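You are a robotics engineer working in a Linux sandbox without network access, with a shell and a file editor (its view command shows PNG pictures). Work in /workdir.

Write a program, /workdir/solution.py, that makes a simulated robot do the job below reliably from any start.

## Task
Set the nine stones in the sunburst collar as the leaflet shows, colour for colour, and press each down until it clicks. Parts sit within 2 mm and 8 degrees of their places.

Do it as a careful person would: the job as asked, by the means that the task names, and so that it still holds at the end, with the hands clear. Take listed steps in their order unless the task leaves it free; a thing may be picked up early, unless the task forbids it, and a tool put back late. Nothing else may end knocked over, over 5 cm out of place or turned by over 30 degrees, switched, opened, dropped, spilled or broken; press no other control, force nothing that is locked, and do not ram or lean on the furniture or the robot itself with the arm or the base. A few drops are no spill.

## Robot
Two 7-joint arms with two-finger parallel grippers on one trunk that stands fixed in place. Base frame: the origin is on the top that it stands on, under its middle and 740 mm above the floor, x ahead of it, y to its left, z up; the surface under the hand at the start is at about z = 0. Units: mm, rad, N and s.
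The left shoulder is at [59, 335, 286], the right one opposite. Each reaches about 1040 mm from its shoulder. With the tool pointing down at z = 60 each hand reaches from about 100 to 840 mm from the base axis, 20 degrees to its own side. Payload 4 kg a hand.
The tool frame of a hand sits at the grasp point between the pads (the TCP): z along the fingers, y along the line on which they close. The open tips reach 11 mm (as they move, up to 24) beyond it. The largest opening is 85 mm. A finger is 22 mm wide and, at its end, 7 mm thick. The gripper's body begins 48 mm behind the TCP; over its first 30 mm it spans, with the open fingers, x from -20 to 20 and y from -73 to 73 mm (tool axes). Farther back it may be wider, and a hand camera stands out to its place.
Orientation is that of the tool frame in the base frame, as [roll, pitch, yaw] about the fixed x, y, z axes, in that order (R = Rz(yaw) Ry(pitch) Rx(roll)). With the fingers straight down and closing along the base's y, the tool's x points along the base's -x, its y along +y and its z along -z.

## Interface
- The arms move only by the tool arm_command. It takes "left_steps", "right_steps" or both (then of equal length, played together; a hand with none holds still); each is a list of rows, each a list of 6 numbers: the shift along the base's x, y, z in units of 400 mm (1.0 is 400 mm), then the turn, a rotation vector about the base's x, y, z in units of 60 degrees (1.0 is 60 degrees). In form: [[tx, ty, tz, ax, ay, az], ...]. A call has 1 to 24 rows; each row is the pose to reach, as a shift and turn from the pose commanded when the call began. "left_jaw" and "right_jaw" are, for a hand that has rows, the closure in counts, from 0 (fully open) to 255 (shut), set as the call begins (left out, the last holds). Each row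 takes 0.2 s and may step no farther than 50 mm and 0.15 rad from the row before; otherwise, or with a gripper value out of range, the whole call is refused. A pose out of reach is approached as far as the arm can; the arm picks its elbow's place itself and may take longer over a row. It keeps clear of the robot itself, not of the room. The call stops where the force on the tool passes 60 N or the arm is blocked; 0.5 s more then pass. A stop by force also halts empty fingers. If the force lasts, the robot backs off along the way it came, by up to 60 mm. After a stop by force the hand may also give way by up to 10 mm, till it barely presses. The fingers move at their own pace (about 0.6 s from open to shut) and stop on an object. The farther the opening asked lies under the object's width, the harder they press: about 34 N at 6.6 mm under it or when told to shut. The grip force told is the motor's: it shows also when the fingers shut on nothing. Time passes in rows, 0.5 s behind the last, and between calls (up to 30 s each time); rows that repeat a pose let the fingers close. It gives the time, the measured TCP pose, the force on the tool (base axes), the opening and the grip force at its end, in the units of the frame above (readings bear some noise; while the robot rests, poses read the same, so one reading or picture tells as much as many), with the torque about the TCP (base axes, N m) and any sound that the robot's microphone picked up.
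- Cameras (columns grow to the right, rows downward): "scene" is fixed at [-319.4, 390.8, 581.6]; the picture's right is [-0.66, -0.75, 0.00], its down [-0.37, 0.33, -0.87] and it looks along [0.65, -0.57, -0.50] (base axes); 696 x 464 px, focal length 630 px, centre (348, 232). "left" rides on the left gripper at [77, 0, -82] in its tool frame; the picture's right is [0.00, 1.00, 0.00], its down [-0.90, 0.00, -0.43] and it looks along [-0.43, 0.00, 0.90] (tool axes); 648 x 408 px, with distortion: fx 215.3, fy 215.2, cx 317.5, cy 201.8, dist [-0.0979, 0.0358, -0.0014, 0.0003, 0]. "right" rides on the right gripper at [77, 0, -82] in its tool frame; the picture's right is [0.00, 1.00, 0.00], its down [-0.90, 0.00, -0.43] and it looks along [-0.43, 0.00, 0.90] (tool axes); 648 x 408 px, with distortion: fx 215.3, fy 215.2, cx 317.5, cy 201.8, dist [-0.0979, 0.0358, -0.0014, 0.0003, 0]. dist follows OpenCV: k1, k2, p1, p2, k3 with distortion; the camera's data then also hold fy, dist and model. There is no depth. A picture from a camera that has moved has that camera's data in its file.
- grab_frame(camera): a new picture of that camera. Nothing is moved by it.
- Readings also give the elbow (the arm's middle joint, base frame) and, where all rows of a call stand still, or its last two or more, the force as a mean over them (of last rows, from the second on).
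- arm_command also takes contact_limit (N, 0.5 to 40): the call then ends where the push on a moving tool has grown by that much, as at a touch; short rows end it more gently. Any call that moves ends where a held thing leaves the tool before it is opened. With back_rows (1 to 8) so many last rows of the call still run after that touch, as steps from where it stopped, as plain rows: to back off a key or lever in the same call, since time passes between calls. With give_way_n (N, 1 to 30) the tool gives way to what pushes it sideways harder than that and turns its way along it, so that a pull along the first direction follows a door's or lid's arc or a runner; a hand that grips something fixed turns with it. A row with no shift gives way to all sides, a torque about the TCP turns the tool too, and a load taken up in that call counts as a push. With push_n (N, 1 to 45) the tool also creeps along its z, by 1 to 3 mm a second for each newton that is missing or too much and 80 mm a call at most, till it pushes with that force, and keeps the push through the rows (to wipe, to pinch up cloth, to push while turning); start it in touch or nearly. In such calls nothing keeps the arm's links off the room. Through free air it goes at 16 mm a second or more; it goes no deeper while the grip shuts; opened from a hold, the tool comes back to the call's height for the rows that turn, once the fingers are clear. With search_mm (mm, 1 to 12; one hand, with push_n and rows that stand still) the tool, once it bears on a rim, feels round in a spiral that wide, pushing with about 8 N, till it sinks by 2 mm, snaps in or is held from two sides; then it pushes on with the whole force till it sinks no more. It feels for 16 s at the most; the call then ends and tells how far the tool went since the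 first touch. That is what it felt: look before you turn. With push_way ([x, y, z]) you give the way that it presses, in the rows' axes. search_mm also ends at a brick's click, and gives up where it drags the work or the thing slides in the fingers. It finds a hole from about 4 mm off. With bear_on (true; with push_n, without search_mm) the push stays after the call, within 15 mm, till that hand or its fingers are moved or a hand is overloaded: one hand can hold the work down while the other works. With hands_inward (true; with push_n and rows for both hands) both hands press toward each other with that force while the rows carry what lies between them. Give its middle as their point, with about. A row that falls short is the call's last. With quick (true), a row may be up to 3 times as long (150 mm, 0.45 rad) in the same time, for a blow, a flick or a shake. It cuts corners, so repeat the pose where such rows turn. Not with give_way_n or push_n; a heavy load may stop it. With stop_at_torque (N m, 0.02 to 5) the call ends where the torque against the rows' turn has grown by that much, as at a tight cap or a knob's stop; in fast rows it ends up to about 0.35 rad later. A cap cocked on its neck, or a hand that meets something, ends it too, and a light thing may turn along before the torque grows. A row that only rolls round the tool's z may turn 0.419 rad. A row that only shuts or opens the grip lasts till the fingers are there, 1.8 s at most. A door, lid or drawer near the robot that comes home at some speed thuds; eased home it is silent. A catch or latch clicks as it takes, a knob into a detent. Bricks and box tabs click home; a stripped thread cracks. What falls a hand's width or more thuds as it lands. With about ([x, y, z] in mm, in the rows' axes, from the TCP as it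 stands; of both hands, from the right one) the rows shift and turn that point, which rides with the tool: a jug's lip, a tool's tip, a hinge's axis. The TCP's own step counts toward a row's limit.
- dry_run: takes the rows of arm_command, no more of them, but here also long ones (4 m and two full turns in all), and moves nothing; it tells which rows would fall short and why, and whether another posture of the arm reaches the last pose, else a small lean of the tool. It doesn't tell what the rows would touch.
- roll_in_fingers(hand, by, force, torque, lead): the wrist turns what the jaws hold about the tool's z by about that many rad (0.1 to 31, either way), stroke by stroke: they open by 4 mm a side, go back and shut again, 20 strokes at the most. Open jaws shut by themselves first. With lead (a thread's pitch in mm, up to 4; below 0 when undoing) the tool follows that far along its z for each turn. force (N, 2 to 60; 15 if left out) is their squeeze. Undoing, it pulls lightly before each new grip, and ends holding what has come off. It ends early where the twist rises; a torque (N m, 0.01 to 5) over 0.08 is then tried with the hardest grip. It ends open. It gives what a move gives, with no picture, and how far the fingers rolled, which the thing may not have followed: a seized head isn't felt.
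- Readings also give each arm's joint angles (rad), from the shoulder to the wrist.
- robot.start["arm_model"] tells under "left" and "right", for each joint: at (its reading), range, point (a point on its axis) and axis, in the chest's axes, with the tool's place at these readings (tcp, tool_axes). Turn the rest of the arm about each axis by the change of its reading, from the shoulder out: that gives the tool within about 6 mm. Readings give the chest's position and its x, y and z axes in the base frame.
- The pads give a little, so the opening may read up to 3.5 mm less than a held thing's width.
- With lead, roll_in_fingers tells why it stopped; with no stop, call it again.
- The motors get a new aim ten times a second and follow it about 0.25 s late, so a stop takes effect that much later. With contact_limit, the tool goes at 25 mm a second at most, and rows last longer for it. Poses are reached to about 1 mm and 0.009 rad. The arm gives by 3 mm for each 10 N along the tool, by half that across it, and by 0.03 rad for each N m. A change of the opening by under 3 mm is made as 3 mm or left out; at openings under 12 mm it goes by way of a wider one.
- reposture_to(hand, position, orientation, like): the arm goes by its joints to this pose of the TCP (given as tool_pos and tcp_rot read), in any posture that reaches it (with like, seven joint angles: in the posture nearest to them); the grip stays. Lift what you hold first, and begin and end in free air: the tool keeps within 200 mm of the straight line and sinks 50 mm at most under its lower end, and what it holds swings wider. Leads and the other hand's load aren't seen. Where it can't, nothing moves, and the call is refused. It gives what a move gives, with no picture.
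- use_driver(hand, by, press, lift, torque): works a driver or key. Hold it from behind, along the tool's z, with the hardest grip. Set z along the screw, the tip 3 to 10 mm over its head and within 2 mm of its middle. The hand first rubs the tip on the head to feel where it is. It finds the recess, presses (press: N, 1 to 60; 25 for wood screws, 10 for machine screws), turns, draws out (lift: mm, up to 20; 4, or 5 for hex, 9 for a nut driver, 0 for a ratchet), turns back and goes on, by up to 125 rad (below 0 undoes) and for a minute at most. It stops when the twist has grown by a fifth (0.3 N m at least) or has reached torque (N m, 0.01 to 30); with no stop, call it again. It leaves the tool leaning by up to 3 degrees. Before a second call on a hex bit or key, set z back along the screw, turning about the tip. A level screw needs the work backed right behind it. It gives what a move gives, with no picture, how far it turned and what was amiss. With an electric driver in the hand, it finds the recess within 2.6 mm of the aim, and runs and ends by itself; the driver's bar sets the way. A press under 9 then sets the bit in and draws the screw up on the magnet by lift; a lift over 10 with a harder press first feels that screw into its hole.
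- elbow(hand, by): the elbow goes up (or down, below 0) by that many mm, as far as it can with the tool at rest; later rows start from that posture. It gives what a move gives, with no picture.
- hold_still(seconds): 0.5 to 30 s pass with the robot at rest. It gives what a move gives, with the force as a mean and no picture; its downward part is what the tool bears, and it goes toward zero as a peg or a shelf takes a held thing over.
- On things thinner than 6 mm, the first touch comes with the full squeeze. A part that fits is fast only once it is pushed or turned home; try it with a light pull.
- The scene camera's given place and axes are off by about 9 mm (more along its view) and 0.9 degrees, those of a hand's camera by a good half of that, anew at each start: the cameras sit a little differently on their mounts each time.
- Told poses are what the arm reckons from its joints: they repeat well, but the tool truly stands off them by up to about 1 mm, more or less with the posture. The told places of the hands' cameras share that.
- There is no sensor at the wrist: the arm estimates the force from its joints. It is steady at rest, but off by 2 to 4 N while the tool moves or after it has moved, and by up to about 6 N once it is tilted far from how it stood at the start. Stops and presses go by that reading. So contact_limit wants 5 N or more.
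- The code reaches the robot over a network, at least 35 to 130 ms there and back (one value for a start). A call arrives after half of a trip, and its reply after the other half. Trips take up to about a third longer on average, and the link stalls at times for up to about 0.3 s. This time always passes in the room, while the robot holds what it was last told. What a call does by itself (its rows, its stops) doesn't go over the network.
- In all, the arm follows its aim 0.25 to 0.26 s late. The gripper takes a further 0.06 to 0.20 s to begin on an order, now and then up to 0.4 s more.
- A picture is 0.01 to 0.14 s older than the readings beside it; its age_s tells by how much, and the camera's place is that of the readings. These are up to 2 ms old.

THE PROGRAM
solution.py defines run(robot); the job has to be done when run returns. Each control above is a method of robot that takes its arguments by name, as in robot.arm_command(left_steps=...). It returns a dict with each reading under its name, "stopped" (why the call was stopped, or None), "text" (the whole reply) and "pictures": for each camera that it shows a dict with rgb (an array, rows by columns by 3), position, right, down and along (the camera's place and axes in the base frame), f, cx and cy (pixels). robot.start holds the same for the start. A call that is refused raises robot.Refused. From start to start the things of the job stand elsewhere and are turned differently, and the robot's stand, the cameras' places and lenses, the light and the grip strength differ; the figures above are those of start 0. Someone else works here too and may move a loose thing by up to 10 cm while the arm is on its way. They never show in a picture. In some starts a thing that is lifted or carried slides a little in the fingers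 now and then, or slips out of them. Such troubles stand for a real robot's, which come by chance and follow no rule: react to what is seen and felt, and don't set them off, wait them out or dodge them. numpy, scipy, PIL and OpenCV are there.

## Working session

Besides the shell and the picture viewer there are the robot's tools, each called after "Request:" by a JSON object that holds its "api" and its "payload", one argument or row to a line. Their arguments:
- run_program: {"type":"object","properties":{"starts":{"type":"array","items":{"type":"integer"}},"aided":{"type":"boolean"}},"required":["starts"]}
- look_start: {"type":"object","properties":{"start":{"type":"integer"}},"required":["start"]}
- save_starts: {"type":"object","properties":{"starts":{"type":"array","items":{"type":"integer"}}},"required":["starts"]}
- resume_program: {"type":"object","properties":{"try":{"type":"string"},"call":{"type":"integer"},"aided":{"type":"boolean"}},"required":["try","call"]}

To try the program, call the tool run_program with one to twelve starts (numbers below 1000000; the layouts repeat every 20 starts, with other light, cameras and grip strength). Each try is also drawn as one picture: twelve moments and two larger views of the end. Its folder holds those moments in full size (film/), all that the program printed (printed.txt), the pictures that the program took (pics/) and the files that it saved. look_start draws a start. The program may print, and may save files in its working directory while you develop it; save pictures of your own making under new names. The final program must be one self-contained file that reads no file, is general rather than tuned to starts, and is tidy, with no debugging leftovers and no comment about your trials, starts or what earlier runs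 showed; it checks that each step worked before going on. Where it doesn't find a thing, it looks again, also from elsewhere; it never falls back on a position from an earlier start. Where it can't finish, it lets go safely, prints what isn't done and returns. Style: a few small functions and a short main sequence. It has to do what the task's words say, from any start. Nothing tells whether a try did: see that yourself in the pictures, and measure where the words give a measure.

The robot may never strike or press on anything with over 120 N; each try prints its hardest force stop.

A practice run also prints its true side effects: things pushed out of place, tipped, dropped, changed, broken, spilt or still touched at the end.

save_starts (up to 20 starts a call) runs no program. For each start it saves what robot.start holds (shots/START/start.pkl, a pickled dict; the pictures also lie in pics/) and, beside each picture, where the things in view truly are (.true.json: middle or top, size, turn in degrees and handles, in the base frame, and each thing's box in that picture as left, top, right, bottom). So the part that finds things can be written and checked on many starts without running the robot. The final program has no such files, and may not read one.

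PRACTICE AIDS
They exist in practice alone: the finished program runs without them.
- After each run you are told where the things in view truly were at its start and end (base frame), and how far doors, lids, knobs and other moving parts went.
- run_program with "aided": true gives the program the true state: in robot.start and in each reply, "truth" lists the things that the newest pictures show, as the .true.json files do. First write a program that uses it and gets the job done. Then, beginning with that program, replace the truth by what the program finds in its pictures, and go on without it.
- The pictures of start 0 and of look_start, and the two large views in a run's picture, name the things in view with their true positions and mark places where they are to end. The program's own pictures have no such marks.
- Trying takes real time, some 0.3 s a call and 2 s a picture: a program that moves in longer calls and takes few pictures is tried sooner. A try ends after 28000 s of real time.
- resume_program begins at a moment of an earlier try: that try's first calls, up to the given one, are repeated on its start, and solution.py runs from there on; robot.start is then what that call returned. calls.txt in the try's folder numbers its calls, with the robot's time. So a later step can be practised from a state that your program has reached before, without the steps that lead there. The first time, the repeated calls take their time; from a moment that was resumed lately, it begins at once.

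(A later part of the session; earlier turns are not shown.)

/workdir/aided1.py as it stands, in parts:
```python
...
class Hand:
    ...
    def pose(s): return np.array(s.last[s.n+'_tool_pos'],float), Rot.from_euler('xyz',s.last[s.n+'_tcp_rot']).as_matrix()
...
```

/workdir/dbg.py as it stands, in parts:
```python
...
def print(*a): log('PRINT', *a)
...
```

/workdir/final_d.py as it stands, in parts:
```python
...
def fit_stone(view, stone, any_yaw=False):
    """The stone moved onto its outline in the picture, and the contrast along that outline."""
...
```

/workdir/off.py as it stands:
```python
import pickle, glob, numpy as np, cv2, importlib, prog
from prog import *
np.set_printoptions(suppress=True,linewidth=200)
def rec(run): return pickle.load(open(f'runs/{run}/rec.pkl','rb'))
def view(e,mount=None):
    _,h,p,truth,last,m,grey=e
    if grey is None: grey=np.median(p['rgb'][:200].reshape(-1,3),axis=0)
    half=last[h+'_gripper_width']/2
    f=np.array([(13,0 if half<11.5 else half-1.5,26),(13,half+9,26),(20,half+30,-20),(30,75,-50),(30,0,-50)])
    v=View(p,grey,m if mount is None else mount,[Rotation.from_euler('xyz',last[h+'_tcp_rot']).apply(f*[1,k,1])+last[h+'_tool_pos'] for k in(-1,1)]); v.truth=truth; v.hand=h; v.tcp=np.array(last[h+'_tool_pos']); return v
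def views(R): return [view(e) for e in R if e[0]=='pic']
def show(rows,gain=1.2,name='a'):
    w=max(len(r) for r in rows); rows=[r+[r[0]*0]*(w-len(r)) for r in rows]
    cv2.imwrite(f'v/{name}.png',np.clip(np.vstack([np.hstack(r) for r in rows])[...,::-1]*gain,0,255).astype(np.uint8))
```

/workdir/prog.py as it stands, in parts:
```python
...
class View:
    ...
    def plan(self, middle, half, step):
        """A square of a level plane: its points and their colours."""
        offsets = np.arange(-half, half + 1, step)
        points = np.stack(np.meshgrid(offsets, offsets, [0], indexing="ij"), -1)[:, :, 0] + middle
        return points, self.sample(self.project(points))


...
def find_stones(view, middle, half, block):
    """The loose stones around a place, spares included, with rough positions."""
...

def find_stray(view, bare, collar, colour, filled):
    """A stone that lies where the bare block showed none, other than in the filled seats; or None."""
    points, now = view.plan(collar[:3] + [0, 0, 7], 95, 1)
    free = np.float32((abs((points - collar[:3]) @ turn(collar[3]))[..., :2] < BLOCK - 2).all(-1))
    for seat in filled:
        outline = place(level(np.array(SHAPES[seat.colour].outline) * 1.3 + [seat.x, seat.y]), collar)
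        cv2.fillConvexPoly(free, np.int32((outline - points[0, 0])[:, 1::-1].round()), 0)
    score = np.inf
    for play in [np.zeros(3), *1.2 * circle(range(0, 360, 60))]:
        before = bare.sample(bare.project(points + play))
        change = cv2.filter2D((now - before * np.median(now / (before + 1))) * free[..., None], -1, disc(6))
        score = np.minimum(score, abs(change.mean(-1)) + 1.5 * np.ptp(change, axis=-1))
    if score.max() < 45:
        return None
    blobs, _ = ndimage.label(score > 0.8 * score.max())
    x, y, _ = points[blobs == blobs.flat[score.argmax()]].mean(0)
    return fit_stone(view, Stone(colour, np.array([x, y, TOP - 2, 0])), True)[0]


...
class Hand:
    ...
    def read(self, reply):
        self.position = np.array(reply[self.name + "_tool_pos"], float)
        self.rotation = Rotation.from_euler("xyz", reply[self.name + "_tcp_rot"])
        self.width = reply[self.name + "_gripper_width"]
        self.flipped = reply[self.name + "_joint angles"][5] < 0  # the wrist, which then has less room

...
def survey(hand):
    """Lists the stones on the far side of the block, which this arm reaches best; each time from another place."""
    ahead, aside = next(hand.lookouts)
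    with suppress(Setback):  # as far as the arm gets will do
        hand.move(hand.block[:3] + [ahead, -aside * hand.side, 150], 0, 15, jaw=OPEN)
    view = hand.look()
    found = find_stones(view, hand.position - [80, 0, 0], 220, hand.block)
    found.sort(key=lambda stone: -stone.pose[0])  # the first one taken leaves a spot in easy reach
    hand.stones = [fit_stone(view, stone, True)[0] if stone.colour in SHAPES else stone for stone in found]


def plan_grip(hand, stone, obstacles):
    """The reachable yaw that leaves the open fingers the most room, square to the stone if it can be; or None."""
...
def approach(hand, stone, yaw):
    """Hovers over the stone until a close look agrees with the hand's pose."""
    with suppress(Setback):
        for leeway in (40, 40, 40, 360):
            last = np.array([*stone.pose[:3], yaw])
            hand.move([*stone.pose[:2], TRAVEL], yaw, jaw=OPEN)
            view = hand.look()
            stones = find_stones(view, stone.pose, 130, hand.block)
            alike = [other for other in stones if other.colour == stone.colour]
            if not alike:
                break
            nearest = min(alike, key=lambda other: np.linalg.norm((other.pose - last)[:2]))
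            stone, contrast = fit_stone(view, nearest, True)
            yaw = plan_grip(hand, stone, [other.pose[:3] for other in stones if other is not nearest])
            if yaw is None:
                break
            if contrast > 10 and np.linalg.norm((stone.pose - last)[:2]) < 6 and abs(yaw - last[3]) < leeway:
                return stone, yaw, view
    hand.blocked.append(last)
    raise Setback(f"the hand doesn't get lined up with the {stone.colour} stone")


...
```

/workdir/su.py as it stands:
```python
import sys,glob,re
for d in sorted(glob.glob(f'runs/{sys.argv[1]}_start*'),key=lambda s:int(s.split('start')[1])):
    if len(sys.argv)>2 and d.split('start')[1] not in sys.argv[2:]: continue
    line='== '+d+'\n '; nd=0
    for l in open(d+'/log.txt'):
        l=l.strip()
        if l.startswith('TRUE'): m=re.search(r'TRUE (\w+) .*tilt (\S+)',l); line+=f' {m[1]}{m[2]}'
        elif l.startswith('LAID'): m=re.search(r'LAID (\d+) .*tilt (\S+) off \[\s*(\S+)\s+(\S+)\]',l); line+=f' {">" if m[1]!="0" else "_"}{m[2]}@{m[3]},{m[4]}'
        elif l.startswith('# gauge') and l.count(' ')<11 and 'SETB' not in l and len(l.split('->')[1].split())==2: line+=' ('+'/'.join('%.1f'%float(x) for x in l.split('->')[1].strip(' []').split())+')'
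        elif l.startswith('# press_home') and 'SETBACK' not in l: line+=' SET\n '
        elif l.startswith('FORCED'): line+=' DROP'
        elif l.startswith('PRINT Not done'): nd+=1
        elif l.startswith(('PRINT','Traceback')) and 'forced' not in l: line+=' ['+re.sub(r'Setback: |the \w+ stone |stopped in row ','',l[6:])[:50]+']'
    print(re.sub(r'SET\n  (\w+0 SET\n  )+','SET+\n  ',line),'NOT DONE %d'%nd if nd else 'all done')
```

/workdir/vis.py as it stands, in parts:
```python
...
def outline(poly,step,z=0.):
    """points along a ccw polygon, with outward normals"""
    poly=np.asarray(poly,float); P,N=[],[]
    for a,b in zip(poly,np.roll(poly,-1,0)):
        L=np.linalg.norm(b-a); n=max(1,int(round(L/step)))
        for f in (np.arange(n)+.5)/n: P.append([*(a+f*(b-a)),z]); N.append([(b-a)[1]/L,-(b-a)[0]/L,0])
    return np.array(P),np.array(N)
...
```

```bash
cd /workdir && cp final_d.py solution.py; python su.py 036; for s in 500 508 509 510; do echo == $s; grep "^# approach\|^# pick\|^TRUE\|^PRINT\|^# move_away" runs/036_start$s/log.txt | grep -i "teal\|purple" | cut -c1-150 | head -22; done
```

```text
== runs/036_start500
  red0 [2 (right hand): the held thing left the tool; the ] red180 [doesn't click] _180@-2,-1 (19.6/19.6) >90@5,-1 (12.3/20.0) >0@5,0 (19.6/19.6) [had to be laid down again] red0 SET+
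  teal0 [doesn't find its seat] _0@1,-1 teal0 _0@-1,-2 (20.8/15.6) [had to be laid down again] teal0 SET
  teal0 SET
  all done
== runs/036_start508
  red0 SET+
  purple0 [doesn't find its seat] _0@-2,-1 purple0 SET+
  teal0 _0@0,-1 (21.7/15.6) [had to be laid down again] teal0 SET
  teal0 SET
  all done
== runs/036_start509
  red0 SET+
  teal0 [doesn't find its seat] _0@-1,1 teal0 SET+
  teal0 SET
  all done
== runs/036_start510
  red0 SET+
  purple0 [doesn't find its seat] _0@-2,-2 purple0 SET
  purple0 [doesn't find its seat] _0@-2,0 purple0 SET
  teal0 [doesn't find its seat] _0@0,1 teal0 SET+
  teal0 SET
  all done
== 500
# approach (left (purple [247.04 -272.49 4.00 26.90]) 26.90) -> ((purple [247.78 -272.48 4.00 27.31]) 27.31 view33)
TRUE purple [247.0, -273.0, 10.0] tilt 0 yaw -64.0 err [0.8 0.5]
# pick (left (purple [247.04 -272.49 4.00 26.90]) 26.90) -> ([247.80 -272.30 3.70 27.48] 0.17 0.44 4.60)
# approach (right (purple [301.91 169.34 4.00 21.07]) 21.07) -> ((purple [302.43 170.49 4.00 17.64]) 17.64 view35)
TRUE purple [302.0, 170.0, 10.0] tilt 0 yaw -73.0 err [0.4 0.5]
# pick (right (purple [301.91 169.34 4.00 21.07]) 21.07) -> ([302.90 170.20 3.60 17.91] -0.25 0.39 4.30)
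# approach (right (teal [254.25 151.82 4.00 46.29]) 46.29) -> ((teal [255.48 153.98 4.00 42.00]) 42.00 view37)
TRUE teal [255.0, 153.0, 10.0] tilt 0 yaw -48.0 err [0.5 1. ]
# pick (right (teal [254.25 151.82 4.00 46.29]) 46.29) -> ([255.70 153.70 3.50 42.03] 0.15 -0.20 4.50)
# approach (left (teal [245.03 -221.85 4.00 34.82]) 34.82) -> ((teal [246.38 -222.72 4.00 31.00]) 31.00 view39)
TRUE teal [245.0, -223.0, 10.0] tilt 0 yaw -60.0 err [1.4 0.3]
# pick (left (teal [245.03 -221.85 4.00 34.82]) 34.82) -> ([245.70 -222.50 3.70 31.20] 0.70 0.06 4.00)
PRINT Setback: the teal stone doesn't find its seat
# approach (left (teal [195.23 -226.86 4.00 -18.47]) -18.47) -> ((teal [196.56 -228.31 4.00 -13.54]) 16.46 view42)
TRUE teal [196.0, -228.0, 10.0] tilt 0 yaw -104.0 err [ 0.6 -0.3]
# move_away SETBACK the teal stone had to be laid down again
# pick SETBACK the teal stone had to be laid down again
PRINT Setback: the teal stone had to be laid down again
# approach (left (teal [296.54 -271.69 4.00 -24.94]) -24.94) -> ((teal [299.33 -271.28 4.00 52.47]) 52.47 view45)
TRUE teal [299.0, -271.0, 10.0] tilt 0 yaw -39.0 err [ 0.3 -0.3]
# pick (left (teal [296.54 -271.69 4.00 -24.94]) -24.94) -> ([299.30 -271.50 3.60 52.17] 0.44 0.35 4.30)
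# approach (left (teal [247.72 -225.87 4.00 25.48]) 25.48) -> ((teal [248.13 -224.95 4.00 19.10]) 19.10 view48)
== 508
# approach (left (purple [255.26 -200.81 4.00 33.69]) 33.69) -> ((purple [257.74 -201.76 4.00 27.89]) 27.89 view22)
TRUE purple [257.0, -202.0, 10.0] tilt 0 yaw -63.0 err [0.7 0.2]
# pick (left (purple [255.26 -200.81 4.00 33.69]) 33.69) -> ([258.20 -202.00 3.60 27.71] -0.02 0.21 4.30)
PRINT Setback: the purple stone doesn't find its seat
# approach (right (purple [312.75 190.50 4.00 -9.57]) -9.57) -> ((purple [313.50 191.09 4.00 -6.76]) -6.76 view25)
TRUE purple [312.0, 191.0, 10.0] tilt 0 yaw -98.0 err [1.5 0.1]
# pick (right (purple [312.75 190.50 4.00 -9.57]) -9.57) -> ([313.80 190.90 3.70 -6.97] -0.22 -0.64 4.50)
# approach (left (purple [257.68 -204.11 4.00 20.84]) 20.84) -> ((purple [258.23 -203.45 4.00 18.48]) 18.48 view32)
TRUE purple [257.0, -204.0, 10.0] tilt 0 yaw -73.0 err [1.2 0.6]
# pick (left (purple [257.68 -204.11 4.00 20.84]) 20.84) -> ([258.40 -203.80 3.40 18.60] 0.24 -0.38 4.80)
# approach (left (teal [254.24 -153.00 4.00 37.09]) 37.09) -> ((teal [256.25 -152.77 4.00 32.12]) 32.12 view34)
TRUE teal [255.0, -154.0, 10.0] tilt 0 yaw -59.0 err [1.2 1.2]
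# pick (left (teal [254.24 -153.00 4.00 37.09]) 37.09) -> ([256.20 -152.80 3.50 32.01] 0.32 -0.69 4.50)
# approach (left (teal [204.95 -158.25 4.00 -12.16]) -12.16) -> ((teal [206.83 -158.39 4.00 -12.99]) 17.01 view36)
TRUE teal [206.0, -158.0, 10.0] tilt 0 yaw -103.0 err [ 0.8 -0.4]
# move_away SETBACK the teal stone had to be laid down again
# pick SETBACK the teal stone had to be laid down again
PRINT Setback: the teal stone had to be laid down again
# approach (left (teal [306.28 -200.72 4.00 -23.80]) -23.80) -> ((teal [308.09 -200.44 4.00 57.91]) 57.91 view39)
TRUE teal [307.0, -201.0, 10.0] tilt 0 yaw -33.0 err [1.1 0.6]
# pick (left (teal [306.28 -200.72 4.00 -23.80]) -23.80) -> ([308.10 -199.90 3.60 57.79] -0.14 -0.14 4.40)
# approach (right (teal [262.54 195.72 4.00 22.20]) 22.20) -> ((teal [263.16 196.18 4.00 17.91]) 17.91 view41)
== 509
# approach (left (purple [199.24 -246.40 4.00 24.58]) 24.58) -> ((purple [200.24 -245.33 4.00 21.49]) 21.49 view23)
TRUE purple [200.0, -245.0, 10.0] tilt 0 yaw -69.0 err [ 0.2 -0.3]
# pick (left (purple [199.24 -246.40 4.00 24.58]) 24.58) -> ([200.10 -245.30 3.30 21.41] 0.56 0.13 4.80)
# approach (right (purple [271.18 188.81 4.00 -26.60]) -26.60) -> ((purple [271.65 188.03 4.00 -29.83]) -29.83 view25)
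TRUE purple [271.0, 189.0, 10.0] tilt 0 yaw -119.0 err [ 0.6 -1. ]
# pick (right (purple [271.18 188.81 4.00 -26.60]) -26.60) -> ([272.00 187.30 3.50 -29.60] -0.51 -0.10 4.20)
# approach (right (teal [226.33 210.89 4.00 1.84]) 1.84) -> ((teal [227.19 210.91 4.00 -4.94]) -4.94 view27)
TRUE teal [226.0, 211.0, 10.0] tilt 0 yaw -94.0 err [ 1.2 -0.1]
# pick (right (teal [226.33 210.89 4.00 1.84]) 1.84) -> ([226.80 210.50 3.50 -4.79] 0.67 -0.53 4.20)
PRINT Setback: the teal stone doesn't find its seat
# approach (left (teal [200.67 -195.82 4.00 30.53]) 30.53) -> ((teal [202.09 -195.37 4.00 27.07]) 27.07 view30)
TRUE teal [202.0, -195.0, 10.0] tilt 0 yaw -64.0 err [ 0.1 -0.4]
# pick (left (teal [200.67 -195.82 4.00 30.53]) 30.53) -> ([202.50 -195.60 3.40 27.02] 0.16 0.15 4.30)
# approach (left (teal [150.81 -196.69 4.00 -19.72]) -19.72) -> ((teal [152.94 -196.19 4.00 -18.32]) -18.32 view32)
TRUE teal [153.0, -196.0, 10.0] tilt 0 yaw -109.0 err [-0.1 -0.2]
# pick (left (teal [150.81 -196.69 4.00 -19.72]) -19.72) -> ([153.20 -196.60 3.40 -18.20] -0.03 0.04 4.50)
# approach (right (teal [226.05 212.22 4.00 12.42]) 12.42) -> ((teal [226.24 212.12 4.00 9.11]) 9.11 view39)
TRUE teal [226.0, 212.0, 10.0] tilt 0 yaw -81.0 err [0.2 0.1]
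# pick (right (teal [226.05 212.22 4.00 12.42]) 12.42) -> ([226.10 212.10 3.60 9.14] 0.38 0.20 4.80)
== 510
# approach (left (purple [323.78 -165.77 4.00 23.78]) 23.78) -> ((purple [325.39 -165.24 4.00 25.65]) 25.65 view22)
TRUE purple [325.0, -166.0, 10.0] tilt 0 yaw -64.0 err [0.4 0.8]
# pick (left (purple [323.78 -165.77 4.00 23.78]) 23.78) -> ([326.20 -165.40 3.60 25.70] -0.44 -0.63 4.30)
PRINT Setback: the purple stone doesn't find its seat
# approach (right (purple [256.67 294.85 4.00 11.47]) 11.47) -> ((purple [257.46 294.26 4.00 7.20]) 7.20 view25)
TRUE purple [257.0, 294.0, 10.0] tilt 0 yaw -82.0 err [0.5 0.3]
# pick (right (purple [256.67 294.85 4.00 11.47]) 11.47) -> ([256.70 294.30 3.80 7.43] 0.81 0.16 4.40)
# approach (left (purple [324.28 -167.89 4.00 -6.26]) -6.26) -> ((purple [325.07 -166.77 4.00 -0.51]) -0.51 view32)
TRUE purple [325.0, -168.0, 10.0] tilt 0 yaw -91.0 err [0.1 1.2]
# pick (left (purple [324.28 -167.89 4.00 -6.26]) -6.26) -> ([325.00 -167.20 3.80 -0.49] 0.13 0.01 4.20)
PRINT Setback: the purple stone doesn't find its seat
# approach (left (purple [323.17 -166.67 4.00 8.85]) 8.85) -> ((purple [322.97 -165.96 4.00 10.11]) 10.11 view36)
TRUE purple [323.0, -167.0, 10.0] tilt 0 yaw -81.0 err [-0.  1.]
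# pick (left (purple [323.17 -166.67 4.00 8.85]) 8.85) -> ([322.60 -166.50 3.80 10.00] 0.41 -0.34 4.00)
# approach (left (teal [322.92 -115.30 4.00 28.96]) 28.96) -> ((teal [324.03 -115.35 4.00 30.12]) 30.12 view38)
TRUE teal [323.0, -117.0, 10.0] tilt 0 yaw -60.0 err [1.  1.7]
# pick (left (teal [322.92 -115.30 4.00 28.96]) 28.96) -> ([324.50 -115.00 3.50 30.11] -0.30 -0.97 4.80)
PRINT Setback: the teal stone doesn't find its seat
# approach (left (teal [272.61 -119.72 4.00 -10.80]) -10.80) -> ((teal [274.20 -120.43 4.00 -13.79]) -13.79 view41)
TRUE teal [274.0, -121.0, 10.0] tilt 0 yaw -104.0 err [0.2 0.6]
# pick (left (teal [272.61 -119.72 4.00 -10.80]) -10.80) -> ([274.50 -120.30 3.70 -13.67] -0.07 -0.17 4.30)
# approach (right (teal [207.80 288.02 4.00 33.23]) 33.23) -> ((teal [209.06 286.90 4.00 31.81]) 31.81 view43)
```

```bash
cd /workdir && for s in 500 508; do L=runs/036_start$s/log.txt; n=$(grep -n "^# move_away SETBACK the teal" $L | head -1 | cut -d: -f1); m=$(head -$n $L | grep -n "^# approach" | tail -1 | cut -d: -f1); sed -n $((m-12)),$((m+4))p $L | grep -v fit_stone | cut -c1-300; echo; done; diff <(sed -n '/^def plan_grip/,/^def straddle/p' final_c.py) <(sed -n '/^def plan_grip/,/^def straddle/p' prog.py)
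```

```text
416 l t 580.5 [245.0, -222.6, 77.4] yaw 31.3 w 15.6 39.1 F [1.2, 1.2, 0.1]  
417 l t 583.7 [245.1, -222.7, 46.1] yaw 31.2 w 15.6 39.1 F [0.9, 0.3, 1.4] 7 
418 l t 586.1 [245.7, -222.9, 32.7] yaw 31.2 w 15.6 38.7 F [0.2, 0.4, 1.2] 7  TOUCH row 9 (
419 l t 587.1 [245.7, -222.9, 32.5] yaw 31.2 w 22.4 0.1 F [-0.1, 0.2, 0.2]  187
420 l t 588.0 [245.7, -222.3, 78.3] yaw 31.2 w 22.4 0.1 F [0.5, 0.8, -2.0]  
421 pic 41
LAID 0 [247.0, -223.0, 10.0] tilt 0 off [ 1 -1]
422 l t 588.8 [245.4, -222.2, 77.9] yaw 31.2 w 22.4 0.0 F [0.4, 0.9, -1.9]  
# put_back (left) -> None
424 l t 590.8 [194.6, -227.1, 77.5] yaw -18.4 w 27.2 0.0 F [2.6, 0.4, -1.8]  174
425 pic 42
# approach (left (teal [195.23 -226.86 4.00 -18.47]) -18.47) -> ((teal [196.56 -228.31 4.00 -13.54]) 16.46 view42)
TRUE teal [196.0, -228.0, 10.0] tilt 0 yaw -104.0 err [ 0.6 -0.3]
427 l t 592.7 [197.2, -228.6, 78.1] yaw 16.7 w 27.2 0.0 F [1.8, 0.5, -0.4]  174
428 l t 594.8 [196.5, -228.2, 43.6] yaw 16.6 w 27.2 0.0 F [1.1, 0.8, -0.6] 12 
429 l t 598.5 [196.5, -228.4, 27.6] yaw 16.6 w 27.2 0.1 F [0.7, 1.4, -0.5] 7  TOUCH row 15 

# fit_collar (view35 [261.37 -4.89 30.00 0.25] ((teal 15.05 60.25) (teal -26.85 0) (teal 15.05 -60.25))) -> [261.43 -4.96 30.00 0.33]
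249 l t 360.6 [276.3, 55.5, 71.9] yaw 1.1 w 15.6 40.8 F [-0.6, 0.9, -2.3]  
250 l t 361.5 [275.8, 55.9, 62.1] yaw 1.1 w 15.6 40.8 F [-0.2, 0.3, 1.2]  
251 l t 364.4 [276.1, 55.1, 55.7] yaw 1.1 w 15.6 40.7 F [0.3, -1.2, 1.0] 7  TOUCH row 11 
# feel_in (left (teal 15.05 60.25) ((teal 15.05 60.25) (teal -26.85 0) (teal 15.05 -60.25))) -> None
252 l t 367.6 [276.3, 55.1, 54.7] yaw 1.1 w 15.6 41.4 F [-1.6, -1.1, 0.1] 28  heard: snap TOUCH row 13 
253 l t 368.6 [276.3, 55.1, 54.6] yaw 1.1 w 23.2 0.2 F [-1.6, -1.8, -0.8]  187
254 l t 369.4 [275.9, 54.8, 78.2] yaw 1.1 w 23.2 0.0 F [-0.4, 1.3, -1.6]  
# press_home (left (teal 15.05 60.25)) -> None
256 l t 371.5 [204.3, -158.5, 77.2] yaw -12.1 w 27.4 0.1 F [-1.3, -0.8, -0.3]  174
257 pic 36
# approach (left (teal [204.95 -158.25 4.00 -12.16]) -12.16) -> ((teal [206.83 -158.39 4.00 -12.99]) 17.01 view36)
TRUE teal [206.0, -158.0, 10.0] tilt 0 yaw -103.0 err [ 0.8 -0.4]
259 l t 373.4 [206.7, -158.4, 77.9] yaw 16.9 w 27.4 0.1 F [-0.7, 1.6, -1.4]  174
260 l t 375.4 [206.7, -158.6, 43.6] yaw 16.7 w 27.4 0.1 F [-1.4, -0.2, 0.4] 12 
261 l t 379.1 [206.7, -158.8, 27.1] yaw 16.7 w 27.4 0.2 F [0.1, -1.1, 0.4] 7  TOUCH row 15 

27c27
<         for _ in range(4):
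---
>         for leeway in (40, 40, 40, 360):
40c40
<             if contrast > 10 and np.linalg.norm((stone.pose - last)[:2]) < 6 and abs(yaw - last[3]) < 40:
---
>             if contrast > 10 and np.linalg.norm((stone.pose - last)[:2]) < 6 and abs(yaw - last[3]) < leeway:
```

```bash
cd /workdir && python - <<'E'
from off import *
rows=[]
for run,n,p,blk in (('036_start500',42,[195.2,-226.9,4,0],[311,-55,30,0]),('036_start508',36,[205,-158.3,4,0],[261,-5,30,0])):
    v=[x for x in views(rec(run)) if x.picture['n']==n][0]
    for s in find_stones(v,np.array(p),130,np.array(blk,float)): print(run,s.colour,s.pose.round(1))
    rows.append(cv2.resize(v.plan([p[0],p[1],10],80,0.4)[1][::-1,::-1],(450,450)))
show([rows],1.1)
E
grep -n "def find_stones" -A22 final_c.py | diff - <(grep -n "def find_stones" -A22 prog.py) | head -5
```

```text
036_start500 teal [ 194.4 -227.9    4.     0. ]
036_start500 white [ 187.2 -202.4    4.     0. ]
036_start508 teal [ 204.5 -157.8    4.     0. ]
036_start508 white [ 191.2 -132.7    4.     0. ]
036_start508 white [ 187.9 -172.8    4.     0. ]
1,23c1,23
< 259:def find_stones(view, middle, half, block):
< 260-    """The loose stones around a place, spares included, with rough positions."""
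< 261-    points, rgb = view.plan([*middle[:2], TRAY + 6], half, 1)
< 262-    light = rgb.mean(-1) / (cv2.medianBlur(np.uint8(np.clip(rgb.mean(-1), 0, 255)), 45) + 1.0)
```

View /workdir/v/a.png

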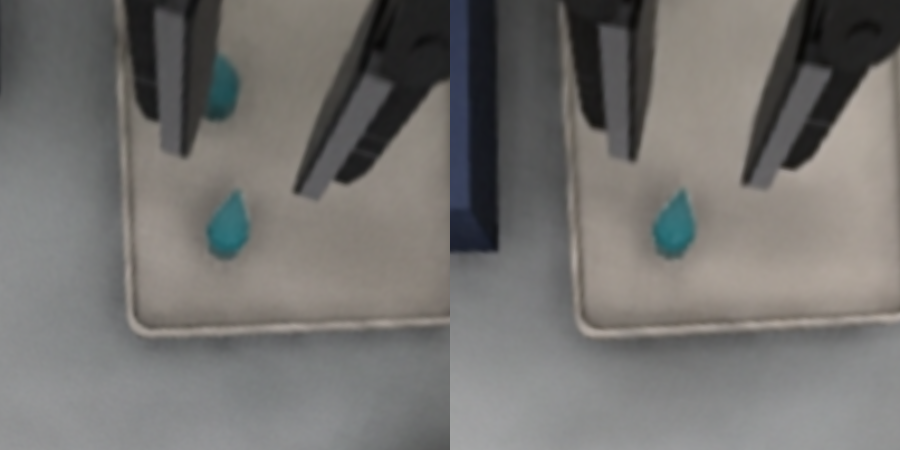

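```bash
cd /workdir && cat > t27.py <<'E'
from off import *
import sys
from multiprocessing import Pool
def job(d):
    run=d.split('/')[1]
    try: R=rec(run)
    except Exception: return []
    blocks={}; out=[]; cur=None; white=None
    for i,e in enumerate(R):
        if e[0]=='pic': cur=e
        if e[0]=='calibrate' and e[2]: blocks[cur[1]]=np.array(e[2][1])
        if e[0] in('survey','approach') and cur[3] and cur[1] in blocks:
            v=view(cur)
            if e[0]=='survey': st=find_stones(v,v.tcp-[80,0,0],220,blocks[cur[1]])
            else: st=find_stones(v,v.tcp,130,blocks[cur[1]])
            for s in st:
                if s.colour not in('white','black'): continue
                f,c=fit_stone(v,s,True)
                ts=[t for t in cur[3] if t['name']=='square stone']
                dist=min([np.linalg.norm(np.array(t['centre'][:2])-s.pose[:2]) for t in ts]+[999])
                out.append((run,cur[2]['n'],e[0],s.colour,dist<8,c,np.linalg.norm(s.pose[:2]-v.tcp[:2]),s.pose[:2]))
    return out
if __name__=='__main__':
    ds=sorted(glob.glob('runs/0[123]*_start*'))
    ds=[d for d in ds if int(d[5:8])>=17]
    with Pool(8) as p: res=sum(p.map(job,ds),[])
    pickle.dump(res,open('wh.pkl','wb'))
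    for col in('white','black'):
      for kind in('survey','approach'):
        for tr in(True,False):
            c=np.array([r[5] for r in res if r[2]==kind and r[3]==col and r[4]==tr])
            if len(c): print(col,kind,tr,len(c),np.percentile(c,[0,2,10,50,90,98,100]).round(1))
E
nproc; time python t27.py
```

```text
2
white survey True 147 [28.3 30.1 34.3 40.2 50.2 59.9 60. ]
white survey False 49 [ 4.9 10.1 14.9 21.5 27.8 50.4 55.2]
white approach True 250 [24.1 25.7 31.7 39.1 47.6 52.  54.5]
white approach False 309 [ 2.   2.9  4.5  9.8 15.7 19.8 24.3]
black survey True 205 [ 7.6 18.6 28.5 57.7 60.  60.  60. ]
black survey False 25 [ 0.5  5.9 12.1 14.9 24.  29.9 30.4]
black approach True 195 [21.5 30.3 36.7 45.8 54.4 57.5 59.9]
black approach False 17 [ 0.7  1.2  2.1 23.9 31.  33.1 33.9]
real	2m30.162s
user	4m41.776s
sys	0m7.207s
```

```bash
cd /workdir && python - <<'E'
s=open('prog.py').read()
a='''def find_stray(view, bare'''
s=s.replace(a,'''def doubtful(view, stone):
    """A bright patch of tray can pass for a white stone, but has no sharp outline."""
    return stone.colour == "white" and fit_stone(view, stone, True)[1] < 23


'''+a,1)
a='''    found.sort(key=lambda stone: -stone.pose[0])  # the first one taken leaves a spot in easy reach
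'''
assert a in s
s=s.replace(a,'''    found.sort(key=lambda stone: (doubtful(view, stone), -stone.pose[0]))  # far ones free a spot in easy reach
''')
a='''            yaw = plan_grip(hand, stone, [other.pose[:3] for other in stones if other is not nearest])
'''
assert a in s
s=s.replace(a,'''            others = [other.pose[:3] for other in stones if other is not nearest and not doubtful(view, other)]
            yaw = plan_grip(hand, stone, others)
''')
open('prog.py','w').write(s)
E
awk 'length>120' prog.py; cp prog.py solution.py; python -m py_compile solution.py; md5sum solution.py
```

```text
bc52b07054f0bd72481e068dc56c29fa  solution.py
```

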